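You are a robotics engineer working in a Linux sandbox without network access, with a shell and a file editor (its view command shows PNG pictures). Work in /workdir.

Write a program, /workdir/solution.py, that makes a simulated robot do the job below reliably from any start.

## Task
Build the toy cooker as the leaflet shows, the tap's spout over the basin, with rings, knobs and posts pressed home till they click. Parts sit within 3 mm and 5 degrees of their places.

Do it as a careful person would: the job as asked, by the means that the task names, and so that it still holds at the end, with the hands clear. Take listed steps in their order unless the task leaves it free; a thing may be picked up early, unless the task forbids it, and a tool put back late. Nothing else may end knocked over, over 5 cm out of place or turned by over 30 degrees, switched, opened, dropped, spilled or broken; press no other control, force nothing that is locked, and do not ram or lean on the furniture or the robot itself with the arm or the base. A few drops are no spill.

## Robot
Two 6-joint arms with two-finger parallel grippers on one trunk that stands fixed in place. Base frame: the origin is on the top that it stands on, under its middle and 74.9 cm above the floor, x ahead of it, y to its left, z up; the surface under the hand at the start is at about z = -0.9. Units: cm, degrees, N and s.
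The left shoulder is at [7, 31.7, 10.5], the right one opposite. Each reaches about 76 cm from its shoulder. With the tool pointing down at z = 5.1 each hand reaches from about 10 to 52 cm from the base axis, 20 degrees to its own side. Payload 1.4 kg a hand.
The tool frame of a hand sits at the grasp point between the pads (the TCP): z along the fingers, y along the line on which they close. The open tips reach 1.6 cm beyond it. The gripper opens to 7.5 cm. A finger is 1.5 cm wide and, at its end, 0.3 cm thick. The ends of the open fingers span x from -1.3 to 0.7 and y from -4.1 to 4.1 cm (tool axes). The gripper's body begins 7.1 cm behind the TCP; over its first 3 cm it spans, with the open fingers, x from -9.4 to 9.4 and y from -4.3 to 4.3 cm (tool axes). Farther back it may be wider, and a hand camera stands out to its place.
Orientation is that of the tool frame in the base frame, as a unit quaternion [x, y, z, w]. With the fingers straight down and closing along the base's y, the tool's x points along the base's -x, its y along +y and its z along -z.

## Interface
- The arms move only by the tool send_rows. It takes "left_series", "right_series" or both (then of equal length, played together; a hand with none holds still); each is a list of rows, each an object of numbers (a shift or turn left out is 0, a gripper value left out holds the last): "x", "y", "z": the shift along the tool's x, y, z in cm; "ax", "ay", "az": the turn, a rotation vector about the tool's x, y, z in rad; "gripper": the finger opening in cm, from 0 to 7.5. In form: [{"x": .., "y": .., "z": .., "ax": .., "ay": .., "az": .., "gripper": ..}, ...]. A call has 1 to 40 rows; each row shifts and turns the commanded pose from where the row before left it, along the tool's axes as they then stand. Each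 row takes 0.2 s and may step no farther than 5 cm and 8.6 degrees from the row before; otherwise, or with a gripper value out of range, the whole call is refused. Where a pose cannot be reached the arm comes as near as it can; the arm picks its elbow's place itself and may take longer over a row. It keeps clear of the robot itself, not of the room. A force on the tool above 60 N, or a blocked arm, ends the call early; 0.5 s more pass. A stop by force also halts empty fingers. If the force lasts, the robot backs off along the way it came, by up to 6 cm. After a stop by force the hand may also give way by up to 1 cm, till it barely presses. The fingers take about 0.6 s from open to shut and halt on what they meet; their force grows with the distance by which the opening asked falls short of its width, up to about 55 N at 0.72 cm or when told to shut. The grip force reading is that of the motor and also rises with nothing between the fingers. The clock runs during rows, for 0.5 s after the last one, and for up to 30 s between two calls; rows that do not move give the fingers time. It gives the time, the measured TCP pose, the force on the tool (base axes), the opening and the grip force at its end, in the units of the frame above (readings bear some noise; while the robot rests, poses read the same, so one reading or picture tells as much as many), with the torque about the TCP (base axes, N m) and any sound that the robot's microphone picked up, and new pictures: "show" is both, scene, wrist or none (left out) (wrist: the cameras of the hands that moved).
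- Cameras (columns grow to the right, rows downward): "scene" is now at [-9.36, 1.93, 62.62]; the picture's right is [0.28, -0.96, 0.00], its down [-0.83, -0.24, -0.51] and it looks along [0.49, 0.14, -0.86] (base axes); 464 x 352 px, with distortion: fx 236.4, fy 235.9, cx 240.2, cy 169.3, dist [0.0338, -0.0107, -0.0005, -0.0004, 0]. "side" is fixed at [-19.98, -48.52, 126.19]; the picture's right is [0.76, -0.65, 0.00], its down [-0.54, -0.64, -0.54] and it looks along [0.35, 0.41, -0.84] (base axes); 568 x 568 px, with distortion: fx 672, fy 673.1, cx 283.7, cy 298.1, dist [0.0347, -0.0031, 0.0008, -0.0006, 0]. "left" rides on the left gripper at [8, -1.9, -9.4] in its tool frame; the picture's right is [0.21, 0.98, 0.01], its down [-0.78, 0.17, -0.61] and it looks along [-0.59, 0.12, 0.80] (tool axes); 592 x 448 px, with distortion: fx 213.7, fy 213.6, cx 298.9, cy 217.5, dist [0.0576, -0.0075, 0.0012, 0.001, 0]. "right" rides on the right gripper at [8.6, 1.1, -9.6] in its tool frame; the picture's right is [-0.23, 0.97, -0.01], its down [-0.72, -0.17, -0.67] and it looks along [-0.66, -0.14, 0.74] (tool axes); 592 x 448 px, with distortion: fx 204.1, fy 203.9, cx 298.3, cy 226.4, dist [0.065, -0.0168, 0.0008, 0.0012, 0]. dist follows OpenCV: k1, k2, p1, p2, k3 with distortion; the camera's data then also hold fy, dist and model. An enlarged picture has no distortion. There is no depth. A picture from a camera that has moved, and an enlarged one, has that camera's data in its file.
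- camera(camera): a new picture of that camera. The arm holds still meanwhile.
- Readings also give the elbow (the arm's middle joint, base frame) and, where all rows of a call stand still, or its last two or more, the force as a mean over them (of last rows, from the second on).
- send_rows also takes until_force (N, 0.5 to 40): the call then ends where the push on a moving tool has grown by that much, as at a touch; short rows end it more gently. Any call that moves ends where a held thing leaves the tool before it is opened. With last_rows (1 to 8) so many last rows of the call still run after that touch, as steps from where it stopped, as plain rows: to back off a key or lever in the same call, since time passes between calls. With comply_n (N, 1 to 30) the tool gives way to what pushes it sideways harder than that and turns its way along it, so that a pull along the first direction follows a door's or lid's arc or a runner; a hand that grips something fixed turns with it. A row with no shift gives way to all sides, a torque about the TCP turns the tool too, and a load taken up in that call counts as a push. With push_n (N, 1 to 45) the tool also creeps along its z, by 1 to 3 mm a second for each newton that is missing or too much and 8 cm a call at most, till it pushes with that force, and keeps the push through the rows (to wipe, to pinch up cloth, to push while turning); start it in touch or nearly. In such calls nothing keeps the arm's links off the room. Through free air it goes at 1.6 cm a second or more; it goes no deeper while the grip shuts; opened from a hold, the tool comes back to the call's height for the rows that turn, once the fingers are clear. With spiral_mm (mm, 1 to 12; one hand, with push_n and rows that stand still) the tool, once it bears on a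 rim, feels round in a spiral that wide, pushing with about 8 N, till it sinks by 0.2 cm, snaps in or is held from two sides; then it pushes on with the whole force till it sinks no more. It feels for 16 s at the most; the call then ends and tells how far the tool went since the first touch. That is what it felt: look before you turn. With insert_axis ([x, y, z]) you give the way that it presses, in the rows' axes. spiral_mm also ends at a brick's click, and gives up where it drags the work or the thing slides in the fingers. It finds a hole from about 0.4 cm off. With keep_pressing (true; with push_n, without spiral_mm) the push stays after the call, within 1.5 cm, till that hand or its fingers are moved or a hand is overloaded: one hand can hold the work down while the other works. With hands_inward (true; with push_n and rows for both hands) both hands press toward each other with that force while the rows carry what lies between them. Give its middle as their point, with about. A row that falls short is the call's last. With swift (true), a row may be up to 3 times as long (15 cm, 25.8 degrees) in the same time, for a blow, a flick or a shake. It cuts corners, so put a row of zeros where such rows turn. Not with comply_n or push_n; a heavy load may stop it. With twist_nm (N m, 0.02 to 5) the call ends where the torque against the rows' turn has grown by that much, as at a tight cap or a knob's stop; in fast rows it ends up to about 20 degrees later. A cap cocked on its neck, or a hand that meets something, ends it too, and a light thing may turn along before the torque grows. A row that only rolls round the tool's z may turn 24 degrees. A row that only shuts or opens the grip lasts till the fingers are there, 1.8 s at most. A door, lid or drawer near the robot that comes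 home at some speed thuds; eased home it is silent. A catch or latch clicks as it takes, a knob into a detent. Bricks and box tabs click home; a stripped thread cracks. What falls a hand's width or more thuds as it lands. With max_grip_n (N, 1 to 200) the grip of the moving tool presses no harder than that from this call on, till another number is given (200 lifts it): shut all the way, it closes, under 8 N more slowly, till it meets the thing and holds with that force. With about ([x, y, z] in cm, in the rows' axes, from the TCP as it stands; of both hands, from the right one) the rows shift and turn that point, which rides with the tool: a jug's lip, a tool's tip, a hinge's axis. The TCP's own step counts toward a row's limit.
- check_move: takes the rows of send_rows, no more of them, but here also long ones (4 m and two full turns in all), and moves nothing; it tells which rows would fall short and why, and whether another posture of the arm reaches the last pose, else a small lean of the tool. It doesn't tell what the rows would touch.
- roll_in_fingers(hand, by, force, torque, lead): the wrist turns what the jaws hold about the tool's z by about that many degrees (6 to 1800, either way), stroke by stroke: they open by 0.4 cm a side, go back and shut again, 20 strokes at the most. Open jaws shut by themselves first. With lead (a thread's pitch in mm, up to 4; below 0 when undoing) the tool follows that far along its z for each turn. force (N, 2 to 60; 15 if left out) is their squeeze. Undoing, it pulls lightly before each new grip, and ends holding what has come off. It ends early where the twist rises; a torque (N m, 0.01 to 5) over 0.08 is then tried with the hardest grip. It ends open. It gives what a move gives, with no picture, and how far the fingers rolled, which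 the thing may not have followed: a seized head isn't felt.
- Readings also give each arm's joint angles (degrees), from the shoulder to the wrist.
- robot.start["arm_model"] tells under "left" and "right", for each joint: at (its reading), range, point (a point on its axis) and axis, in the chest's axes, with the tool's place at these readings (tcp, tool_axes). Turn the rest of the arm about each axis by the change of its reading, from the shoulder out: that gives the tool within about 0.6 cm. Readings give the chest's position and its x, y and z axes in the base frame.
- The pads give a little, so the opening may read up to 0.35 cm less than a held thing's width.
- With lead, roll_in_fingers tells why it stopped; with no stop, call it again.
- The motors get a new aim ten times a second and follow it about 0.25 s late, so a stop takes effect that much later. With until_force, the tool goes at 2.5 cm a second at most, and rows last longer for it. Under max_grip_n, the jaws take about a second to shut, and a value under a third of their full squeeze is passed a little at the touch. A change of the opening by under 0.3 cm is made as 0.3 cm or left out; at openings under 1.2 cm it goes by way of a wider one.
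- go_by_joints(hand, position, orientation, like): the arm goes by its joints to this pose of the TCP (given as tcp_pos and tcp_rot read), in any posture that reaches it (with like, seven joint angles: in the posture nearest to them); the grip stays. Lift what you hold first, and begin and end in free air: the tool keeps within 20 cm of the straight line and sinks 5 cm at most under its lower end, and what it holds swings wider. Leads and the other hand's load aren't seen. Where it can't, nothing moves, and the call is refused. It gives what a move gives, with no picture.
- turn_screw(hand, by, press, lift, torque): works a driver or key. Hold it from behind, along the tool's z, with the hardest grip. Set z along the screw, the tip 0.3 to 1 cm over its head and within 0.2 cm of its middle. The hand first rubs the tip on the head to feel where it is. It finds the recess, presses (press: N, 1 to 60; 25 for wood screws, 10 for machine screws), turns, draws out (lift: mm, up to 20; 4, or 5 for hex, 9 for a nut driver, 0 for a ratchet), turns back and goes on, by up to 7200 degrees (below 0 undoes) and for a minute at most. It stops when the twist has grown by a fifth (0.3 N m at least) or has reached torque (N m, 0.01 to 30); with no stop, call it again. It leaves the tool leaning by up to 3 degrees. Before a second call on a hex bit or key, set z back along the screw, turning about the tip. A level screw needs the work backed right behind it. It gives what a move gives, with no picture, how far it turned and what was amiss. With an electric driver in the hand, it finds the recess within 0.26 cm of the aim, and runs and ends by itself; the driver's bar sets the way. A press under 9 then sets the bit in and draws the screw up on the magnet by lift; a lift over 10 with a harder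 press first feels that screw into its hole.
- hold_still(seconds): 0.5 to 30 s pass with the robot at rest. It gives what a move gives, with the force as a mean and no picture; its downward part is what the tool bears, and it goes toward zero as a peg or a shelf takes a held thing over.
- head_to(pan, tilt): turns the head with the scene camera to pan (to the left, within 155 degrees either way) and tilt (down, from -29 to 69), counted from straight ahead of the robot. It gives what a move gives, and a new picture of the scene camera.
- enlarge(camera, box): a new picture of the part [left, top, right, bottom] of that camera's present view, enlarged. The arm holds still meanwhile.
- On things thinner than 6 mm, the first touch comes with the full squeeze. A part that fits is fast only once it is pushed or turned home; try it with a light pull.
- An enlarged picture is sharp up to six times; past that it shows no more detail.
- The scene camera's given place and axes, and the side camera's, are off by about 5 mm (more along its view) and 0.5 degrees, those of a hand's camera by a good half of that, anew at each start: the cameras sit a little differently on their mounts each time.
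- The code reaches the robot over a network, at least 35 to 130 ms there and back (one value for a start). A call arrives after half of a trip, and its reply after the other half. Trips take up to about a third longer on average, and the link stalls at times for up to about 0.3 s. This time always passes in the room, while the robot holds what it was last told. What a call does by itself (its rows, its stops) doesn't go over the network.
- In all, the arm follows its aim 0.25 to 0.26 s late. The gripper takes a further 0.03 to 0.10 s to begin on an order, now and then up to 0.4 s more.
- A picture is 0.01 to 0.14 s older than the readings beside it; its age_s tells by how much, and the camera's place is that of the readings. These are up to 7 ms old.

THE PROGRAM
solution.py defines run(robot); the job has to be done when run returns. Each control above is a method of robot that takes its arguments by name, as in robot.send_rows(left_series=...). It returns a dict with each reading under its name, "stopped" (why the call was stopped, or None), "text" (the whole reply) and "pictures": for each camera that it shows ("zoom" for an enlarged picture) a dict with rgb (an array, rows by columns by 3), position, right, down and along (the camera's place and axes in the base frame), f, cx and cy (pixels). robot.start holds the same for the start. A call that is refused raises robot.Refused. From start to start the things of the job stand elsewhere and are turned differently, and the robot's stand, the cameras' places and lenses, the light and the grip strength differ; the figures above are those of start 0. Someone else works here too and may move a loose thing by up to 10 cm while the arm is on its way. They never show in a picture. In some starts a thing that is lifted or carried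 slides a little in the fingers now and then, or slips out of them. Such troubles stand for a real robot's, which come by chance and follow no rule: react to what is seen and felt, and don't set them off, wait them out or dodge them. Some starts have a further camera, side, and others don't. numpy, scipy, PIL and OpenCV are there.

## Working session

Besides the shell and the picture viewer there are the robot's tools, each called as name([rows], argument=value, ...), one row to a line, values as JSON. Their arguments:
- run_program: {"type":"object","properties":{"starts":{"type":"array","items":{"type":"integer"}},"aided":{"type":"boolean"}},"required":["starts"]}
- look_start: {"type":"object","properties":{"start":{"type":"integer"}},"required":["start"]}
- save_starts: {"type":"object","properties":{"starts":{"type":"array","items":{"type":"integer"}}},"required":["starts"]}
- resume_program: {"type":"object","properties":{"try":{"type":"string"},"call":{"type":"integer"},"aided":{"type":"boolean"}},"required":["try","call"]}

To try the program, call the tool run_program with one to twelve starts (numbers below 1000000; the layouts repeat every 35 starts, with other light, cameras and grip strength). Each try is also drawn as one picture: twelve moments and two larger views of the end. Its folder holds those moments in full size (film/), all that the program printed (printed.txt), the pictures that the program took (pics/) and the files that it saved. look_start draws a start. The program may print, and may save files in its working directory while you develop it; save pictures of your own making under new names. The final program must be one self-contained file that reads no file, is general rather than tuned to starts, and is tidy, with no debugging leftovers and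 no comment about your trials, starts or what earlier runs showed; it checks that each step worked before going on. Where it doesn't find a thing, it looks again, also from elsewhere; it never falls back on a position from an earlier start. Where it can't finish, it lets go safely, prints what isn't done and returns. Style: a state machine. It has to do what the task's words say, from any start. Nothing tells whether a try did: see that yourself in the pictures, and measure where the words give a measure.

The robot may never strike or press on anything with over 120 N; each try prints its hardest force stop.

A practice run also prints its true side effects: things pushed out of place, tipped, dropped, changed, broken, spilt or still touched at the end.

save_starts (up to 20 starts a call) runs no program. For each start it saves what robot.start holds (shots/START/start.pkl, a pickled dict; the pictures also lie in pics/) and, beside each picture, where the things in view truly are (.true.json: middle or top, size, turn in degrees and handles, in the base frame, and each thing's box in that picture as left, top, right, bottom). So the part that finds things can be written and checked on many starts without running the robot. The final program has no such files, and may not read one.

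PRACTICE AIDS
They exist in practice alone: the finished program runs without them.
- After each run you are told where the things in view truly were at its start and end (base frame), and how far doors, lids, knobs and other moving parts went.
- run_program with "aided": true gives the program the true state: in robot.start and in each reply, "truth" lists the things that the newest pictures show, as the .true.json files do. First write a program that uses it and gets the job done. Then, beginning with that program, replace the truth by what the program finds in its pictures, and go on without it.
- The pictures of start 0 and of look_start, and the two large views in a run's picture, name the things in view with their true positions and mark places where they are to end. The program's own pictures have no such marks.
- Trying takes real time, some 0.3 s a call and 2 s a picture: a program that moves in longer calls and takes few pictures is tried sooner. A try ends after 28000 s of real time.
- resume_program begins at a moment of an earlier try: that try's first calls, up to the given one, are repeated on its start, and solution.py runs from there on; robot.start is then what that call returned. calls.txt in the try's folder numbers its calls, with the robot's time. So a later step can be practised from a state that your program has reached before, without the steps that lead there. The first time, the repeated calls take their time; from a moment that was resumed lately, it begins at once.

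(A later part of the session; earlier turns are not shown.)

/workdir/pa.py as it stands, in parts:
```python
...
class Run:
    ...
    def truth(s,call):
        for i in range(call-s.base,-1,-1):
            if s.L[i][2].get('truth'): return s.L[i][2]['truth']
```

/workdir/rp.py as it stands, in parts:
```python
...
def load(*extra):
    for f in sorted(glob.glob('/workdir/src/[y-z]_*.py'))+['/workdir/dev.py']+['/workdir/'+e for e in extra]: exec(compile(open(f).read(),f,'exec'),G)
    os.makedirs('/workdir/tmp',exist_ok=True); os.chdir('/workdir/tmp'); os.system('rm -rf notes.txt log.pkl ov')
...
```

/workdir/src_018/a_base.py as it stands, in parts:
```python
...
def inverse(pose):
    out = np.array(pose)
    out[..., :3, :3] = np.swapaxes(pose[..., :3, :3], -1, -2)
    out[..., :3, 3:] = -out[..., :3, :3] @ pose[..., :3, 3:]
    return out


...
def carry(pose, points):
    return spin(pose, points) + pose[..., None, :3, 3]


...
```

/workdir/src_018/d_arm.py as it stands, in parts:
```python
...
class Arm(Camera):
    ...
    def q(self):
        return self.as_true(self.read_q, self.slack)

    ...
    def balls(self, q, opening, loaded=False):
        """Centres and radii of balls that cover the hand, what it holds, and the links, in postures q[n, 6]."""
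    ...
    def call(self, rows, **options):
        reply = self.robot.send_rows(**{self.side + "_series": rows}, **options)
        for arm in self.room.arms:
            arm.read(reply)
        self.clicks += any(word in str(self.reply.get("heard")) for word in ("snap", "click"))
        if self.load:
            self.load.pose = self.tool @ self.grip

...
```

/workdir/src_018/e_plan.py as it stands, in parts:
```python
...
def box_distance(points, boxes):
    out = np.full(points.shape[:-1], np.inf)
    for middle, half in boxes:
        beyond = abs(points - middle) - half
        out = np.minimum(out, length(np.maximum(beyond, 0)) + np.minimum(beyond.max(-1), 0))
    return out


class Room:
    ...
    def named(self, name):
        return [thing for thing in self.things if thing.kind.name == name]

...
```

```bash
cd /workdir && ./nt 018_start40 836 856 | cut -c1-120; ./nt 016_start41 655 668 | cut -c1-120;  ./py <<'E'
from pa import *
for d,cs in (('018_start40',range(850,856)),('016_start41',range(660,667))):
    R=Run(d)
    for c in cs:
        job=R.job(c); t=job.room.named('tap')[0]; r=R.L[c][2]
        o=[]
        for a in job.room.arms:
            ce,ra=a.balls(a.q[None],a.opening); o.append((box_distance(carry(inverse(t.pose),ce[0]),t.kind.boxes)-ra).min())
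        print(c,r['time'],np.array(o),[(x['name'][-5:],x['centre'],x['yaw'],x.get('tilt')) for x in r['truth'] if 'tap' in x['name'] or 'block' in x['name'] or ('post' in x['name'] and x['centre'][2]>9)])
E
```

```text
[836 103] measure q 0.92 0.80 n 113 309 blk [-0.02 -0.02 -0. -0. 0.01 -0.06] part [-0.04 -0.01 0.08 0.12 -0.51 -0.17]
[837 103] enter [-0.04 0.01 1.03 0.17 0.28 -0.21] 0.08 [0.7 0.7 1.4]
[838 103] enter [0. -0.04 0.82 0.06 0.11 0.12] 0.05 [1.4 -4.1 2.5]
[839 103] enter [0.08 -0.04 0.54 -0.17 -0.15 0.14] -0.05 [0.6 -0.5 0.5]
[840 103] enter [0.08 -0.04 0.54 -0.17 -0.15 0.14] 0.02 [0.3 -0.8 1. ]
[841 103] enter [-0.11 -0.05 0.37 -0.21 0.06 0.06] -0.08 [-2.6 3.7 -3.4]
[842 103] enter [-0.04 0.02 0.4 -0.09 -0.02 0.13] 0.02 [1.6 -2.4 2.4]
[843 103] enter [-0.04 0.03 0.24 -0.08 -0.02 0.1 ] 0.04 [0.6 -1. 0.8]
[844 103] enter [-0.06 0.04 -0.03 -0.06 0.03 -0.17] -0.05 [0.7 -1. -0.2]
[845 103] enter [0.06 0.13 -0.12 0.17 -0.19 -0.26] 0.16 [0.9 -1.3 1. ]
[846 103] enter [0.06 0.07 -0.46 0.17 -0.11 0.16] 0.12 [0.2 0.4 -0.3]
[846 103] lower [0.03 -0.07 1.58 0.17 -0.11 0.16] 0.12 [0.2 0.4 -0.3]
[847 103] lower [0.01 -0.08 0.75 0.28 0.01 0.18] 0.09 [2. -0.6 0.2]
[848 103] lower [-0.01 -0.05 0.25 0.39 -0.02 0.31] 0.34 [2.7 -3.4 2.7]
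[849 103] lower [0.02 -0.06 0.22 0.54 -0.35 0.37] 0.61 [0.5 -1. 1.4]
[850 103] lower [0.04 -0.1 0.17 0.31 -0.38 0.2 ] 0.86 [-2.2 3.4 0.9]
[851 103] lower [0.06 -0.13 0.16 0.2 -0.48 0.07] 1.14 [-1.3 -0.6 4.7]
[852 103] lower [0.04 -0.09 0.04 0.17 -0.23 0.08] 1.33 [-1. 0.7 8.9]
[853 103] lower [0.07 -0.12 0.05 0.2 -0.42 -0.18] 1.63 [0.1 -0.5 8.4]
[854 103] push 6 [-0.8 2.6 6.9] [0.13, 0.19, 0.1] 0 2.5
[855 103] push 12 [-0.1 -0.4 13.8] [0.15, 0.19, 0.1] 0 4.5
[856 103] HEARD snap
[856 103] push 18 [-1. 2.1 13.9] [-0.02, 0.15, 0.17] 1 5.4
[655 105] enter [0.04 -0.01 -0.47 -0.21 0.11 -0.04] -0.16 [1.9 -1.7 0.9]
[655 105] lower [0.04 -0.01 1.81 -0.21 0.11 -0.04] -0.16 [1.9 -1.7 0.9]
[656 105] lower [0.01 -0.01 1.07 -0.19 0.15 0.08] -0.10 [1.4 -1.2 0.3]
[657 105] lower [0.02 -0.01 0.28 0.33 -0.29 0.09] -0.09 [3.2 -1.8 1.9]
[658 105] lower [-0.02 -0.01 0.22 0.17 -0.15 0.1 ] 0.14 [-1.6 1.1 -1.5]
[659 105] lower [-0.01 0.01 0.17 0.16 -0.15 0.1 ] 0.39 [-0.9 1.2 1.8]
[660 105] lower [0.06 0.04 0.15 0.22 -0.29 0.1 ] 0.68 [1.2 -0.6 4.9]
[661 105] lower [0.05 0.04 0.12 0.21 -0.29 0.07] 0.95 [-2.1 2. 2.3]
[662 105] lower [0.02 0.05 0.11 0.28 -0.24 0.09] 1.24 [0.5 -0.5 6. ]
[663 105] lower [0.09 0.05 0.07 0.26 -0.28 0.08] 1.50 [0.7 -0.8 5.3]
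[664 105] push 6 [2.4 0.4 8.2] [0.14, 0.21, -0.02] 0 2.1
[665 105] push 12 [0.1 0.3 11.8] [0.21, 0.31, -0.02] 0 3.4
[666 105] push 18 [-2.7 0.9 15. ] [0.12, 0.27, -0.01] 0 5.8
[667 105] HEARD snap
[667 105] push 24 [-1.4 0.1 23. ] [0.05, 0.17, -0.1] 1 10.4
850 1346.2 [15.01 21.42] [('block', [20.3, -5.2, 3.3], -89.0, 0), ('y tap', [22.7, -11.6, 7.3], -89.0, 0), (' post', [26.4, 5.9, 10.6], 90.0, 1)]
851 1347.5 [15.   21.42] [('block', [20.3, -5.2, 3.3], -89.0, 0), ('y tap', [22.7, -11.6, 7.3], -89.0, 0), (' post', [26.4, 5.9, 10.6], 90.0, 1)]
852 1348.7 [14.95 21.42] [('block', [20.3, -5.2, 3.3], -89.0, 0), ('y tap', [22.7, -11.6, 7.3], -89.0, 0), (' post', [26.4, 5.9, 10.5], 90.0, 1)]
853 1350.0 [14.95 21.42] [('block', [20.2, -5.2, 3.3], -89.0, 0), ('y tap', [21.3, -11.7, 7.3], -89.0, 3), (' post', [26.4, 5.9, 10.5], 90.0, 1)]
854 1351.7 [14.98 21.42] [('block', [20.2, -5.2, 3.3], -89.0, 0), ('y tap', [21.3, -11.6, 7.4], -89.0, 2), (' post', [26.4, 5.9, 10.5], 90.0, 1)]
855 1354.1 [14.98 21.42] [('block', [20.2, -5.2, 3.3], -89.0, 0), ('y tap', [21.3, -11.6, 7.4], -90.0, 3), (' post', [26.4, 5.9, 10.5], 90.0, 1)]
660 1046.3 [17.63 23.58] [('block', [27.4, -5.1, 3.3], -102.0, 0), ('y tap', [28.5, -12.7, 7.7], -102.0, 0), (' post', [36.8, 5.5, 11.3], -101.0, 0)]
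661 1047.5 [17.63 23.58] [('block', [27.4, -5.1, 3.3], -102.0, 0), ('y tap', [28.5, -12.7, 7.7], -102.0, 0), (' post', [36.8, 5.5, 11.3], -101.0, 0)]
662 1048.7 [17.64 23.58] [('block', [27.4, -5.1, 3.3], -102.0, 0), ('y tap', [28.5, -12.7, 7.7], -102.0, 0), (' post', [36.8, 5.5, 11.3], -101.0, 1)]
663 1049.9 [17.58 23.58] [('block', [27.4, -5.1, 3.3], -102.0, 0), ('y tap', [27.0, -12.5, 7.7], -103.0, 4), (' post', [36.8, 5.4, 11.3], -101.0, 0)]
664 1051.0 [17.54 23.58] [('block', [27.4, -5.1, 3.3], -102.0, 0), ('y tap', [26.8, -12.9, 7.9], -102.0, 5), (' post', [36.8, 5.4, 11.3], -101.0, 1)]
665 1052.8 [17.58 23.58] [('block', [27.4, -5.1, 3.3], -102.0, 0), ('y tap', [26.8, -12.9, 8.0], -103.0, 5), (' post', [36.8, 5.4, 11.3], -101.0, 1)]
666 1055.0 [17.58 23.58] [('block', [27.4, -5.1, 3.3], -102.0, 0), ('y tap', [26.8, -12.9, 8.1], -103.0, 5), (' post', [36.8, 5.4, 11.3], -101.0, 1)]
```

```bash
cd /workdir && cat > solution.py <<'E'
import pickle
def readlog(d):
    L=[]
    with open(d+'/log.pkl','rb') as f:
        while True:
            try: L.append(pickle.load(f))
            except EOFError: return L
def run(robot):
    L=readlog('/workdir/runs/018_start40'); f=open('notes.txt','w')
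    def show(tag,r):
        v=[(x['name'][-5:],x['centre'],x['yaw'],x.get('tilt')) for x in r['truth'] if 'tap' in x['name'] or 'block' in x['name'] or 'basin' in x['name'] or ('post' in x['name'] and x['centre'][2]>9)]
        print(tag,r['time'],r['left_contact_force'],r.get('heard'),v,file=f,flush=True)
        return abs([x for x in v if x[0]=='y tap'][0][1][0]-22.7)>.6
    show('start',robot.start)
    show('hold',robot.hold_still(seconds=15))
    for k in range(6):
        for c in range(847,854):
            if show(c,robot.send_rows(**L[c][1])): return
        if show('hold',robot.hold_still(seconds=3)): return
        rows=[{a:-b for a,b in r.items()} for c in range(853,846,-1) for r in L[c][1]['left_series'][::-1]]
        if show('up',robot.send_rows(left_series=rows)): return
E
```

```text
(no output)
```

resume_program(try="018_start40", call=846, aided=true)

```text
start 40: the program ran to its end; ended at 1467 s after 55 calls; force stops 0; side effects: tc post0 is still touched; picture: runs/019_start40/film.png
truly, at the start (base frame, cm): toy cooker block middle [20.3, -5.2, 3.3], turned -89.0 degrees; toy sink basin middle [11.9, -42.9, 1.0], turned 26.0 degrees; toy tap middle [40.5, 11.3, 0.6], turned -128.0 degrees; tiled back board middle [32.9, 30.7, 5.2], turned 100.0 degrees; red toy plank middle [49.7, -39.2, 0.5], turned 79.0 degrees; toy hob ring middle [29.8, -34.3, 0.5], turned 163.0 degrees; toy hob ring middle [45.4, -6.4, 0.5], turned -173.0 degrees; red toy knob middle [24.5, -23.9, 0.7], turned 58.0 degrees; blue toy knob middle [39.4, -8.1, 0.7], turned 7.0 degrees; grooved post middle [27.4, 37.8, 7.0], turned 100.0 degrees; grooved post middle [30.0, 22.2, 7.0], turned 100.0 degrees; parts rest middle [30.7, 30.3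, 0.8], turned -80.0 degrees; leaflet middle [61.7, 3.3, 13.8], turned -78.0 degrees; pencil case middle [68.6, -51.2, 3.0], turned -146.0 degrees; ball of twine middle [64.8, 58.5, 3.2], turned -24.0 degrees
truly, at the end (base frame, cm): toy cooker block middle [20.3, -5.2, 3.3], turned -89.0 degrees; toy sink basin middle [19.8, -11.6, 5.3], turned 118.0 degrees; toy tap middle [22.7, -11.6, 7.3], turned -89.0 degrees; tiled back board middle [32.9, 30.7, 5.2], turned 100.0 degrees; red toy plank middle [49.7, -39.2, 0.5], turned 79.0 degrees; toy hob ring middle [20.4, 3.0, 6.5], turned -106.0 degrees; toy hob ring middle [20.5, -3.3, 6.5], turned -142.0 degrees; red toy knob middle [14.7, -3.4, 6.7], turned -135.0 degrees; red toy knob middle [14.6, 2.9, 6.7], turned 163.0 degrees; blue toy knob middle [14.8, -11.7, 6.7], turned -22.0 degrees; grooved post middle [26.4, 5.9, 11.8], turned 90.0 degrees; grooved post middle [30.0, 22.2, 7.0], turned 100.0 degrees; parts rest middle [30.7, 30.3, 0.8], turned -80.0 degrees; leaflet middle [61.7, 3.3, 13.8], turned -78.0 degrees
```

```bash
cd /workdir; awk 'NR<12 || NR%9==0' runs/019_start40/notes.txt | cut -c1-230
```

```text
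start 1340.6 [0.1, 1.1, -0.2] None [('block', [20.3, -5.2, 3.3], -89.0, 0), ('basin', [19.8, -11.6, 5.3], 117.0, 0), ('y tap', [22.7, -11.6, 7.3], -89.0, 0), (' post', [26.4, 5.8, 12.0], 90.0, 1)]
hold 1356.3 [0.8, 0.6, -0.9] None [('block', [20.3, -5.2, 3.3], -89.0, 0), ('basin', [19.8, -11.6, 5.3], 117.0, 0), ('y tap', [22.7, -11.6, 7.3], -89.0, 0), (' post', [26.4, 5.8, 12.0], 90.0, 1)]
847 1358.1 [0.2, -0.7, 1.0] None [('block', [20.3, -5.2, 3.3], -89.0, 0), ('basin', [19.8, -11.6, 5.3], 117.0, 0), ('y tap', [22.7, -11.6, 7.3], -89.0, 0), (' post', [26.4, 5.9, 11.1], 90.0, 1)]
848 1359.5 [1.5, -2.4, 3.6] None [('block', [20.3, -5.2, 3.3], -89.0, 0), ('basin', [19.8, -11.6, 5.3], 117.0, 0), ('y tap', [22.7, -11.6, 7.3], -89.0, 0), (' post', [26.4, 5.9, 10.8], 90.0, 1)]
849 1360.8 [1.5, -1.3, 2.3] None [('block', [20.3, -5.2, 3.3], -89.0, 0), ('basin', [19.8, -11.6, 5.3], 117.0, 0), ('y tap', [22.7, -11.6, 7.3], -89.0, 0), (' post', [26.4, 5.9, 10.6], 90.0, 1)]
850 1362.0 [0.4, -0.9, 3.8] None [('block', [20.3, -5.2, 3.3], -89.0, 0), ('basin', [19.8, -11.6, 5.3], 117.0, 0), ('y tap', [22.7, -11.6, 7.3], -89.0, 0), (' post', [26.4, 5.9, 10.6], 90.0, 1)]
851 1363.2 [-1.0, 0.1, 3.1] None [('block', [20.3, -5.2, 3.3], -89.0, 0), ('basin', [19.8, -11.6, 5.3], 117.0, 0), ('y tap', [22.7, -11.6, 7.3], -89.0, 0), (' post', [26.4, 5.9, 10.6], 90.0, 1)]
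852 1364.5 [0.0, 0.4, 5.6] None [('block', [20.3, -5.2, 3.3], -89.0, 0), ('basin', [19.8, -11.6, 5.3], 118.0, 0), ('y tap', [22.7, -11.6, 7.3], -89.0, 0), (' post', [26.4, 5.9, 10.5], 90.0, 1)]
853 1365.8 [-1.9, 5.5, 7.5] None [('block', [20.3, -5.2, 3.3], -89.0, 0), ('basin', [19.8, -11.6, 5.3], 118.0, 0), ('y tap', [22.7, -11.6, 7.3], -89.0, 0), (' post', [26.4, 5.9, 10.5], 90.0, 1)]
hold 1369.5 [-1.1, 2.0, 8.3] None [('block', [20.3, -5.2, 3.3], -89.0, 0), ('basin', [19.8, -11.6, 5.3], 118.0, 0), ('y tap', [22.7, -11.6, 7.3], -89.0, 0), (' post', [26.4, 5.9, 10.5], 90.0, 1)]
up 1374.9 [0.5, 1.5, -1.1] None [('block', [20.3, -5.2, 3.3], -89.0, 0), ('basin', [19.8, -11.6, 5.3], 118.0, 0), ('y tap', [22.7, -11.6, 7.3], -89.0, 0), (' post', [26.4, 5.8, 11.9], 90.0, 1)]
853 1384.2 [-0.2, -1.5, 12.7] None [('block', [20.3, -5.2, 3.3], -89.0, 0), ('basin', [19.8, -11.6, 5.3], 118.0, 0), ('y tap', [22.7, -11.6, 7.3], -89.0, 0), (' post', [26.4, 5.8, 10.5], 90.0, 1)]
853 1402.6 [-0.3, -1.4, 8.6] None [('block', [20.3, -5.2, 3.3], -89.0, 0), ('basin', [19.8, -11.6, 5.3], 118.0, 0), ('y tap', [22.7, -11.6, 7.3], -89.0, 0), (' post', [26.4, 5.9, 10.5], 90.0, 1)]
853 1421.1 [0.6, -0.4, 7.6] None [('block', [20.3, -5.2, 3.3], -89.0, 0), ('basin', [19.8, -11.6, 5.3], 118.0, 0), ('y tap', [22.7, -11.6, 7.3], -89.0, 0), (' post', [26.4, 5.8, 10.5], 90.0, 1)]
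853 1439.4 [-0.6, -0.3, 7.9] None [('block', [20.3, -5.2, 3.3], -89.0, 0), ('basin', [19.8, -11.6, 5.3], 118.0, 0), ('y tap', [22.7, -11.6, 7.3], -89.0, 0), (' post', [26.4, 5.9, 10.5], 90.0, 1)]
853 1457.8 [-0.5, 1.1, 8.7] None [('block', [20.3, -5.2, 3.3], -89.0, 0), ('basin', [19.8, -11.6, 5.3], 118.0, 0), ('y tap', [22.7, -11.6, 7.3], -89.0, 0), (' post', [26.4, 5.9, 10.5], 90.0, 1)]
```

```bash
cd /workdir && cat > solution.py <<'E'
import pickle, numpy as np
def readlog(d):
    L=[]
    with open(d+'/log.pkl','rb') as f:
        while True:
            try: L.append(pickle.load(f))
            except EOFError: return L
def run(robot):
    L=readlog('/workdir/runs/018_start40'); f=open('notes.txt','w'); rng=np.random.default_rng(0)
    def show(tag,r):
        v=[(x['name'][-5:],x['centre'],x['yaw'],x.get('tilt')) for x in r['truth'] if 'tap' in x['name'] or 'block' in x['name'] or 'basin' in x['name'] or ('post' in x['name'] and x['centre'][2]>9)]
        print(tag,r['time'],r['left_contact_force'],r.get('heard'),v,file=f,flush=True)
        return abs([x for x in v if x[0]=='y tap'][0][1][0]-22.7)>.6 or r.get('heard')
    show('hold',robot.hold_still(seconds=0.5))
    for k in range(60):
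        for c in range(847,854):
            if show(c,robot.send_rows(**L[c][1])): return
        rows=[{a:-b for a,b in r.items()} for c in range(853,846,-1) for r in L[c][1]['left_series'][::-1]]
        if show('up',robot.send_rows(left_series=rows)): return
E
```

```text
(no output)
```

resume_program(try="018_start40", call=846, aided=true)

```text
start 40: the program ran to its end; ended at 1350 s after 7 calls; force stops 0; side effects: tc post0 is still touched; picture: runs/020_start40/film.png
truly, at the start (base frame, cm): toy cooker block middle [20.3, -5.2, 3.3], turned -89.0 degrees; toy sink basin middle [11.9, -42.9, 1.0], turned 26.0 degrees; toy tap middle [40.5, 11.3, 0.6], turned -128.0 degrees; tiled back board middle [32.9, 30.7, 5.2], turned 100.0 degrees; red toy plank middle [49.7, -39.2, 0.5], turned 79.0 degrees; toy hob ring middle [29.8, -34.3, 0.5], turned 163.0 degrees; toy hob ring middle [45.4, -6.4, 0.5], turned -173.0 degrees; red toy knob middle [24.5, -23.9, 0.7], turned 58.0 degrees; blue toy knob middle [39.4, -8.1, 0.7], turned 7.0 degrees; grooved post middle [27.4, 37.8, 7.0], turned 100.0 degrees; grooved post middle [30.0, 22.2, 7.0], turned 100.0 degrees; parts rest middle [30.7, 30.3, 0.8], turned -80.0 degrees; leaflet middle [61.7, 3.3, 13.8], turned -78.0 degrees; pencil case middle [68.6, -51.2, 3.0], turned -146.0 degrees; ball of twine middle [64.8, 58.5, 3.2], turned -24.0 degrees
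truly, at the end (base frame, cm): toy cooker block middle [20.3, -5.2, 3.3], turned -89.0 degrees; toy sink basin middle [19.8, -11.6, 5.3], turned 117.0 degrees; toy tap middle [22.7, -11.6, 7.3], turned -89.0 degrees; tiled back board middle [32.9, 30.7, 5.2], turned 100.0 degrees; red toy plank middle [49.7, -39.2, 0.5], turned 79.0 degrees; toy hob ring middle [20.4, 3.0, 6.5], turned -106.0 degrees; toy hob ring middle [20.5, -3.3, 6.5], turned -142.0 degrees; red toy knob middle [14.7, -3.4, 6.7], turned -135.0 degrees; red toy knob middle [14.6, 2.9, 6.7], turned 163.0 degrees; blue toy knob middle [14.8, -11.7, 6.7], turned -22.0 degrees; grooved post middle [26.5, 5.9, 10.4], turned 90.0 degrees; grooved post middle [30.0, 22.2, 7.0], turned 100.0 degrees; parts rest middle [30.7, 30.3, 0.8], turned -80.0 degrees; leaflet middle [61.7, 3.3, 13.8], turned -78.0 degrees
```

```bash
cd /workdir; wc -l runs/020_start40/notes.txt; tail -4 runs/020_start40/notes.txt | cut -c1-230
```

```text
7 runs/020_start40/notes.txt
849 1346.2 [1.5, -1.6, 4.1] None [('block', [20.3, -5.2, 3.3], -89.0, 0), ('basin', [19.8, -11.6, 5.3], 117.0, 0), ('y tap', [22.7, -11.6, 7.3], -89.0, 0), (' post', [26.4, 5.9, 10.8], 90.0, 1)]
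850 1347.4 [0.6, -1.1, 5.4] None [('block', [20.3, -5.2, 3.3], -89.0, 0), ('basin', [19.8, -11.6, 5.3], 117.0, 0), ('y tap', [22.7, -11.6, 7.3], -89.0, 0), (' post', [26.4, 5.9, 10.8], 90.0, 1)]
851 1348.7 [-1.3, -1.2, 5.3] None [('block', [20.3, -5.2, 3.3], -89.0, 0), ('basin', [19.8, -11.6, 5.3], 117.0, 0), ('y tap', [22.7, -11.6, 7.3], -89.0, 0), (' post', [26.4, 5.9, 10.7], 90.0, 1)]
852 1349.9 [0.3, 1.5, 5.7] snap [('block', [20.3, -5.2, 3.3], -89.0, 0), ('basin', [19.8, -11.6, 5.3], 117.0, 0), ('y tap', [22.7, -11.6, 7.3], -89.0, 0), (' post', [26.5, 5.9, 10.4], 90.0, 0)]
```

```bash
cd /workdir && sed -i 's/018_start40/016_start41/; s/range(847,854)/range(656,664)/; s/range(853,846,-1)/range(663,655,-1)/; s/-22.7)/-28.5)/' solution.py && grep -c left_series solution.py && ./nt 016_start41 615 622 | grep CHOSE
```

```text
2
[619 102] CHOSE post 1.2 left 10 home tilt 30
```

resume_program(try="016_start41", call=655, aided=true)

```text
start 41: the program ran to its end; ended at 2045 s after 541 calls; force stops 0; side effects: tc post0 is still touched; picture: runs/021_start41/film.png
truly, at the start (base frame, cm): toy cooker block middle [27.4, -5.1, 3.3], turned -102.0 degrees; toy sink basin middle [31.5, -30.6, 0.6], turned -109.0 degrees; toy tap middle [38.2, 13.2, 0.2], turned -35.0 degrees; tiled back board middle [44.6, 28.2, 5.3], turned 62.0 degrees; red toy plank middle [43.6, -26.4, 0.1], turned -104.0 degrees; toy hob ring middle [17.2, -35.0, 0.1], turned -42.0 degrees; toy hob ring middle [15.2, -46.3, 0.1], turned 125.0 degrees; red toy knob middle [-3.4, -18.9, 0.3], turned -82.0 degrees; red toy knob middle [42.7, 6.4, 0.3], turned -148.0 degrees; blue toy knob middle [9.8, -9.9, 0.3], turned -4.0 degrees; grooved post middle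 [44.1, 38.4, 7.3], turned 62.0 degrees; grooved post middle [35.8, 22.9, 7.3], turned 62.0 degrees; parts rest middle [42.0, 29.6, 0.4], turned -118.0 degrees; leaflet middle [61.6, -16.6, 11.7], turned -96.0 degrees; ball of twine middle [70.5, 40.7, 2.8], turned -92.0 degrees; pencil case middle [50.0, -66.3, 2.4], turned -133.0 degrees
truly, at the end (base frame, cm): toy cooker block middle [27.4, -5.1, 3.3], turned -102.0 degrees; toy sink basin middle [25.3, -12.0, 5.5], turned -42.0 degrees; toy tap middle [28.5, -12.7, 7.7], turned -102.0 degrees; tiled back board middle [44.6, 28.2, 5.3], turned 62.0 degrees; red toy plank middle [43.6, -26.4, 0.1], turned -104.0 degrees; toy hob ring middle [28.1, -3.1, 6.8], turned 111.0 degrees; toy hob ring middle [29.6, 3.8, 6.8], turned -52.0 degrees; red toy knob middle [21.7, -1.8, 7.1], turned 166.0 degrees; red toy knob middle [23.2, 5.1, 7.1], turned -144.0 degrees; blue toy knob middle [19.8, -10.9, 7.1], turned 43.0 degrees; grooved post middle [36.8, 5.4, 13.1], turned -101.0 degrees; grooved post middle [35.8, 22.9, 7.3], turned 62.0 degrees; parts rest middle [42.0, 29.6, 0.4], turned -118.0 degrees; leaflet middle [61.6, -16.6, 11.7], turned -96.0 degrees
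```

```bash
cd /workdir; wc -l runs/021_start41/notes.txt; tail -4 runs/021_start41/notes.txt | cut -c1-230
```

```text
541 runs/021_start41/notes.txt
661 2036.3 [-0.5, 0.6, 4.7] None [('block', [27.4, -5.1, 3.3], -102.0, 0), ('basin', [25.3, -12.0, 5.5], -42.0, 0), ('y tap', [28.5, -12.7, 7.7], -102.0, 0), (' post', [36.9, 5.4, 11.3], -101.0, 0)]
662 2037.5 [-0.5, 2.6, 6.4] None [('block', [27.4, -5.1, 3.3], -102.0, 0), ('basin', [25.3, -12.0, 5.5], -42.0, 0), ('y tap', [28.5, -12.7, 7.7], -102.0, 0), (' post', [36.9, 5.4, 11.3], -101.0, 0)]
663 2038.6 [-0.6, 0.8, 5.7] None [('block', [27.4, -5.1, 3.3], -102.0, 0), ('basin', [25.3, -12.0, 5.5], -42.0, 0), ('y tap', [28.5, -12.7, 7.7], -102.0, 0), (' post', [36.9, 5.4, 11.3], -101.0, 0)]
up 2045.0 [-2.7, 0.9, -1.0] None [('block', [27.4, -5.1, 3.3], -102.0, 0), ('basin', [25.3, -12.0, 5.5], -42.0, 0), ('y tap', [28.5, -12.7, 7.7], -102.0, 0), (' post', [36.8, 5.4, 13.1], -101.0, 0)]
```

```bash
cd /workdir
./nt 018_start40 882 1112 | grep -v "lower\|==" | cut -c1-170 | awk '/enter/{l=$0; next} {if(l)print l; l=""; print}' | head -40
```

```text
[882 106] CHOSE tap 1.6 right 182 home tilt 0
[887 106] locate tap q 0.82 c 0.64 [0.11 0.11 -0.09 -0.22 -0.23 -1.07] ['0.84', '0.82']
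[892 107] locate tap q 0.81 c 0.62 [0.01 -0.03 -0.04 0.25 0.04 -0.2 ] ['0.69', '0.81']
[894 107] at grasp [0.01 0.02 -0.02 0.1 -0.18 0.19]
[895 107] width 1.22 1.22 [-0.22 -0.15 0.06 0.74 -0.9 0.19]
[902 107] measure q 0.93 0.50 n 211 210 blk [-0.23 -1.38 0.04 -0.04 0.08 1.14] part [0.17 -0.08 0.06 -0.08 -1.24 0.58]
[902 108] measure q 0.94 0.45 n 207 214 blk [-0.23 -1.38 0.04 0.01 0.08 1.19] part [-0.31 -0.04 0.76 1.14 -3.56 1.17]
[908 109] measure q 0.92 0.48 n 272 314 blk [-0.05 0.03 -0. 0.03 0.07 0.05] part [0.01 -0.02 0.08 0.37 0.91 0.68]
[908 109] measure q 0.92 0.43 n 279 313 blk [-0.06 0.03 -0. 0.03 0.06 0.04] part [-0.16 -0.04 0.08 0.77 -2.64 0.86]
[922 109] enter [-0.01 -0.1 -0.21 0.15 0.53 -0.01] 1.45 [-0.9 0.2 9.8]
[931 110] measure q 0.93 0.49 n 280 330 blk [0.02 -0.03 -0.02 0. 0.05 0. ] part [-0.02 -0.06 0.08 1.14 0.26 0.99]
[931 111] measure q 0.93 0.51 n 279 326 blk [0.02 -0.03 -0.02 0. 0.04 0.01] part [-0.07 -0.02 0.23 1.25 2.26 0.97]
[945 111] enter [0. 0.02 -0.22 0.22 0.49 -0.04] 1.55 [1. 0.1 10.6]
[954 112] measure q 0.92 0.53 n 274 321 blk [-0.03 0.01 0.02 0.01 0.03 0.12] part [-0.03 0. 0.15 0.47 1.79 0.36]
[954 112] measure q 0.92 0.53 n 274 323 blk [-0.03 0.01 0.02 0.01 0.03 0.12] part [-0.02 0. 0.16 0.47 1.84 0.38]
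[968 112] enter [0.01 0.08 -0.13 0.45 0.29 -0.31] 1.30 [1.1 0.1 8.3]
[977 113] measure q 0.92 0.54 n 269 303 blk [0.01 -0.01 -0.03 -0.03 0.02 -0.09] part [0. 0.02 -0.04 0.1 0.07 0.01]
[977 114] measure q 0.92 0.56 n 269 292 blk [0.01 -0.01 -0.02 -0.03 0.02 -0.1 ] part [-0.1 -0.08 -0.26 0.44 -5.5 1.45]
[988 114] enter [0.02 -0.02 -0. 0.04 0.02 -0.12] 1.33 [1.8 0.4 10.8]
[997 115] measure q 0.91 0.59 n 278 290 blk [0.02 0.02 0.03 0. 0.03 -0.02] part [-0.05 -0.11 -0.22 0.29 -4.89 1.75]
[997 115] measure q 0.91 0.57 n 280 296 blk [0.02 0.02 0.03 -0. 0.02 -0.02] part [-0.07 -0.1 -0.21 0.27 -5.22 1.53]
[1010 116] enter [-0.04 -0.04 -0.31 0.28 0.4 -0.04] 1.51 [-0.1 0.2 10.6]
[1019 116] measure q 0.91 0.60 n 270 326 blk [-0.06 -0.04 -0.01 -0.01 0.02 0.04] part [-0.03 -0.05 0. -0.18 0.08 0.66]
[1031 116] enter [0.06 -0.05 -0.29 0.02 -0.06 0.03] 1.46 [0.6 -2.3 8.7]
[1040 117] measure q 0.92 0.64 n 258 328 blk [0.03 -0.01 0.02 -0.02 0. -0.04] part [0.02 0.02 0.02 -0.19 0.14 0.29]
[1054 117] enter [-0.04 0.04 -0.15 0.26 0.29 -0.04] 1.40 [0.4 0.5 10.7]
[1058 117] TROUBLE the tap does not go in
[1079 118] measure q 0.94 0.72 n 243 207 blk [0.01 0. 0. 0.02 0. -0.05] part [0.02 0.03 0.03 0.18 0.07 0.48]
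[1085 119] measure q 0.94 0.69 n 307 240 blk [-0.01 -0.01 -0.04 -0.03 -0.01 0.05] part [-0.04 -0.04 0.01 -0.4 0.85 0.74]
[1097 119] enter [-0.04 -0.01 -0.47 0.29 0.26 -0.02] 1.05 [0.4 0.3 5.3]
[1105 120] measure q 0.86 0.59 n 280 178 blk [0.02 0.04 0.02 -0.01 -0.05 -0.06] part [0.05 -0.04 0.1 -0.47 0.78 -0. ]
[1105 121] measure q 0.86 0.60 n 279 178 blk [0.02 0.04 0.02 -0.02 -0.05 -0.07] part [0.05 -0.04 0.1 -0.41 0.92 -0.02]
[1111 121] measure q 0.94 0.76 n 292 302 blk [-0.1 -0. 0.01 -0.02 0.01 0.08] part [-0.07 0.04 -0.06 0.2 -0.2 -1.82]
[1111 121] SEATED tap 0.03 -0.06 1.9 False
```

```bash
cd /workdir && f(){ grep -v "lower\|==\|look\|confirm" | cut -c1-190 | awk '/enter/{l=$0; next} {if(l)print l; l=""; print}'; }; n=$(grep -n "CHOSE board" runs/018_start44/notes.txt | head -1 | cut -d: -f1); tail -n +$n runs/018_start44/notes.txt | tr -s ' ' | f | head -48; echo; n=$(grep -n "CHOSE plank" runs/018_start38/notes.txt | head -1 | cut -d: -f1); tail -n +$((n-4)) runs/018_start38/notes.txt | tr -s ' ' | f | grep "review\|SEATED\|TROUBLE\|measure" | head -20
```

```text
[775 127] CHOSE board 0.9 left 161 home tilt 27
[780 128] locate board q 0.87 c 0.51 [-0.02 0.01 0.02 -0.03 0.01 -0.06] ['0.87']
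[786 128] locate board q 0.86 c 0.43 [ 0.01 -0.02 -0. 0.04 -0.01 -0.04] ['0.86']
[790 128] at grasp [-0.03 0.11 0.07 -0.18 0.18 0.03]
[791 128] width 0.51 0.57 [-0.06 0.1 0.06 -0.29 -0.07 0.06]
[795 128] rest stays 0.76 114 [-0.05 0.04 -0.02 0.03 0. 0.2 ]
[799 129] measure q 0.80 0.72 n 213 256 blk [ 0.04 -0.07 -0.02 -0.04 -0.07 0.12] part [-0.14 0.01 0.08 0.13 -0.23 -0.1 ]
[803 130] measure q 0.84 0.76 n 166 268 blk [-0.05 0.05 0.04 -0.04 -0.01 -0.08] part [-0.06 0.04 0.09 0.14 -0.15 0.01]
[813 130] enter [-0.08 0.05 -0.88 -0.21 0.26 0.02] -0.18 [-1. -1. -3.]
[828 130] measure q 0.75 0.77 n 112 228 blk [ 0.01 0.05 -0.06 -0.01 0.04 -0.14] part [-0.02 0.03 -0.01 0.38 0.08 0.06]
[833 131] measure q 0.85 0.64 n 110 246 blk [-0. -0.02 0.03 0. 0.05 -0.06] part [ 0.01 -0.02 0.04 0.48 0.46 0.18]
[833 131] SEATED board 0.06 0.01 0.7 False
[838 131] review board 0.75 0.00
[838 131] review tap 0.47 0.63
[838 131] review basin 0.68 0.73
[838 132] CHOSE plank 2.6 left 96 home tilt 31
[841 132] locate plank q 0.58 c 0.72 [-1.89 -0.2 -0.12 0. 0. 0.03] ['0.58']
[845 132] locate plank q 0.53 c 0.75 [-0.31 -0.03 0.05 0. 0. 0.12] ['0.53']
[849 132] at grasp [-0.01 -0.04 0.09 -0. 0.14 -0.02]
[850 132] width 3.76 3.83 [-0.05 -0.04 0.16 0.08 0.04 -0.09]
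[856 132] measure q 0.89 0.41 n 76 387 blk [ 0.03 -0.04 -0.01 0. 0.01 0.02] part [-0.04 0.01 0.04 -1.12 -1.7 -0.06]
[856 133] measure q 0.88 0.36 n 76 389 blk [ 0.06 -0.09 -0.04 0.04 0.05 -0.09] part [-1.32 1.24 -0.14 -0.14 -0.7 0.91]
[860 134] measure q 0.84 0.39 n 68 383 blk [ 0.04 0.12 0.02 0. 0.02 -0.03] part [ 0.02 -0.03 0.02 -0.19 -0.24 -0.26]
[860 134] measure q 0.84 0.40 n 68 372 blk [ 0.06 0.1 0.01 0.01 0.04 -0.1 ] part [-0.78 0.66 -0. 0.01 -0.1 -0.13]
[871 134] enter [ 0.04 0.01 -0.67 0.17 -0.17 0.04] 0.33 [-0.3 -0.7 1.1]
[880 135] measure q 0.78 0.43 n 52 336 blk [-0.03 -0.04 -0.03 0.03 0.02 -0.11] part [-0.07 0.13 0.03 4.22 4.89 0.27]
[880 135] measure q 0.77 0.47 n 52 327 blk [-0.02 -0.05 -0.03 0.04 0.02 -0.13] part [-0.69 0.64 0.11 4.18 4.9 0.25]
[885 136] measure q 0.81 0.50 n 59 580 blk [-0. -0.04 0.04 -0.06 0.12 0.09] part [0.15 0.09 0.42 0.65 6.41 0.89]
[885 136] measure q 0.81 0.52 n 59 571 blk [ 0. -0.08 0.02 -0.01 0.03 0.06] part [-0.54 0.66 0.49 0.62 6.67 0.95]
[885 137] SEATED plank 0.15 0.39 6.4 False
[897 137] push 6 [ 1.3 -0.7 3. ] [0.03, -0.09, 0.03] 0 3.0
[898 137] push 12 [1.9 0.6 1.4] [0.05, -0.06, 0.09] 0 4.7
[904 137] measure q 0.70 0.14 n 98 669 blk [-0.03 0. 0. 0.09 0.03 0.14] part [ 0.03 0.04 0.5 0.06 -0.45 -2.94]
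[904 138] measure q 0.74 0.26 n 98 628 blk [-0.03 0. -0.05 0.01 -0.13 0.16] part [ 0.11 0.73 0.86 13.27 -6.52 2.18]
[904 138] TROUBLE the plank is not seen where it should be
[914 138] CHOSE plank 1.8 left 92 home tilt 24
[919 139] locate plank q 0.11 c 0.11 [-0.01 0.11 0.03 0.06 -0.1 0.66] ['0.76', '0.11']
[919 139] locate plank q 0.36 c 0.17 [ 0.82 0.93 -0.2 3.83 -1.92 -0.36] ['0.76', '0.36']
[919 139] TROUBLE the plank is not where it was
[933 140] recall plank 0.04
[998 146] review board 0.71 0.75
[998 146] review tap 0.52 0.63
[998 146] review basin 0.69 0.73
[998 146] TROUBLE the plank is not to be found
[1003 146] recall plank 0.04
[1076 155] review board 0.70 0.75
[1076 155] review tap 0.44 0.63
[1076 155] review basin 0.71 0.73

[712 82] review tap 0.34 0.46
[712 82] review basin 0.74 0.73
[728 83] measure q 0.86 0.79 n 50 179 blk [ 0.02 -0.01 -0.01 0.01 0.03 0.02] part [ 0.02 0. 0.06 0.24 -0.16 0.37]
[732 83] measure q 0.84 0.78 n 45 206 blk [-0.02 0. -0.01 0.01 0.01 0.03] part [ 0. -0.01 -0.02 -0.14 -0.05 0.07]
[746 84] measure q 0.88 0.73 n 62 149 blk [ 0.01 -0.01 -0.02 0.01 0.01 0.01] part [-0.12 -0.01 0.07 0.19 -0.1 0.05]
[752 85] measure q 0.82 0.82 n 120 326 blk [-0. 0.1 -0.03 0.03 0. 0.05] part [-0.04 0.09 -0.06 0.82 -0.08 -0.06]
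[752 85] SEATED plank 0.02 -0.04 0.8 False
[757 85] review plank 0.78 0.00
[757 85] review board 0.00 0.63
[760 85] measure q 0.80 0.00 n 78 0 blk [-0.02 -0.03 0.01 -0. -0.01 -0.11] part [-0.01 -0.03 0.01 -0. -0.01 -0.11]
[760 86] measure q 0.80 0.00 n 78 0 blk [-0.04 -0.04 0.01 0. -0.01 -0.12] part [-0.03 -0.04 0.01 0. -0.01 -0.12]
[760 86] TROUBLE the board is not seen where it should be
[761 86] TROUBLE the board is out of reach
[762 86] TROUBLE the board is out of reach
[763 86] TROUBLE the board is out of reach
[764 86] TROUBLE the board is out of reach
[765 87] TROUBLE the board is out of reach
[766 87] TROUBLE the board is out of reach
[767 87] TROUBLE the board is out of reach
```

```bash
cd /workdir/runs/018_start44 && ls ov | awk -F_ '$1>=839 && $1<=885' | tr '\n' ' '; ../../mm 3 600 ov/841_locate_0.jpg ov/858_measure1_0.jpg ov/858_measure1_2.jpg ov/878_measure1_0.jpg ov/878_measure1_2.jpg ov/883_measure1_2.jpg; cd ../..; ./py <<'E'
from pa import *
R=Run('018_start44')
for c in (838,850,860,866,869,871,873,877,885,904): print(c,[(x['name'][-5:],x['centre'],x['yaw'],x.get('tilt')) for x in R.truth(c) if 'plank' in x['name'] or 'post' in x['name']])
E
```

```text
841_locate_0.jpg 845_locate_0.jpg 854_measure1_0.jpg 854_measure1_1.jpg 854_measure1_2.jpg 854_measure4_0.jpg 854_measure4_1.jpg 854_measure4_2.jpg 858_measure1_0.jpg 858_measure1_1.jpg 858_measure1_2.jpg 858_measure4_0.jpg 858_measure4_1.jpg 858_measure4_2.jpg 878_measure1_0.jpg 878_measure1_1.jpg 878_measure1_2.jpg 878_measure4_0.jpg 878_measure4_1.jpg 878_measure4_2.jpg 883_measure1_0.jpg 883_measure1_1.jpg 883_measure1_2.jpg 883_measure4_0.jpg 883_measure4_1.jpg 883_measure4_2.jpg 838 [('plank', [38.2, -16.1, 0.1], 96.0, 0), (' post', [42.8, 16.4, 10.3], -40.0, 0), (' post', [25.6, 31.1, 10.3], 139.0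, 0)]
850 [('plank', [35.2, -9.9, 0.1], 96.0, 0), (' post', [42.8, 16.4, 10.3], -40.0, 0), (' post', [25.6, 31.1, 10.3], 139.0, 0)]
860 [('plank', [29.2, 28.1, 18.9], 140.0, 1), (' post', [42.8, 16.4, 10.3], -40.0, 0), (' post', [25.6, 31.1, 10.3], 139.0, 0)]
866 [('plank', [29.3, 28.1, 18.1], 140.0, 0), (' post', [42.8, 16.4, 10.3], -40.0, 0), (' post', [25.6, 31.1, 10.3], 139.0, 0)]
869 [('plank', [29.3, 28.2, 17.9], 140.0, 0), (' post', [42.8, 16.4, 10.3], -40.0, 0), (' post', [25.6, 31.1, 10.3], 139.0, 0)]
871 [('plank', [29.3, 28.1, 17.7], 140.0, 3), (' post', [42.8, 16.4, 10.3], -40.0, 0), (' post', [25.6, 31.1, 10.3], 139.0, 0)]
873 [('plank', [29.3, 28.1, 17.5], 140.0, 5), (' post', [42.8, 16.4, 10.3], -40.0, 0), (' post', [25.6, 31.1, 10.3], 139.0, 0)]
877 [('plank', [29.3, 28.1, 17.5], 140.0, 5), (' post', [42.8, 16.4, 10.3], -40.0, 0), (' post', [25.6, 31.1, 10.3], 139.0, 0)]
885 [('plank', [29.4, 28.2, 17.5], 140.0, 7), (' post', [42.8, 16.4, 10.3], -40.0, 0), (' post', [25.6, 31.1, 10.3], 139.0, 0)]
904 [('plank', [29.6, 32.8, 11.2], -153.0, 63), (' post', [42.8, 16.4, 10.3], -40.0, 0), (' post', [25.6, 31.1, 10.3], 139.0, 0)]
```

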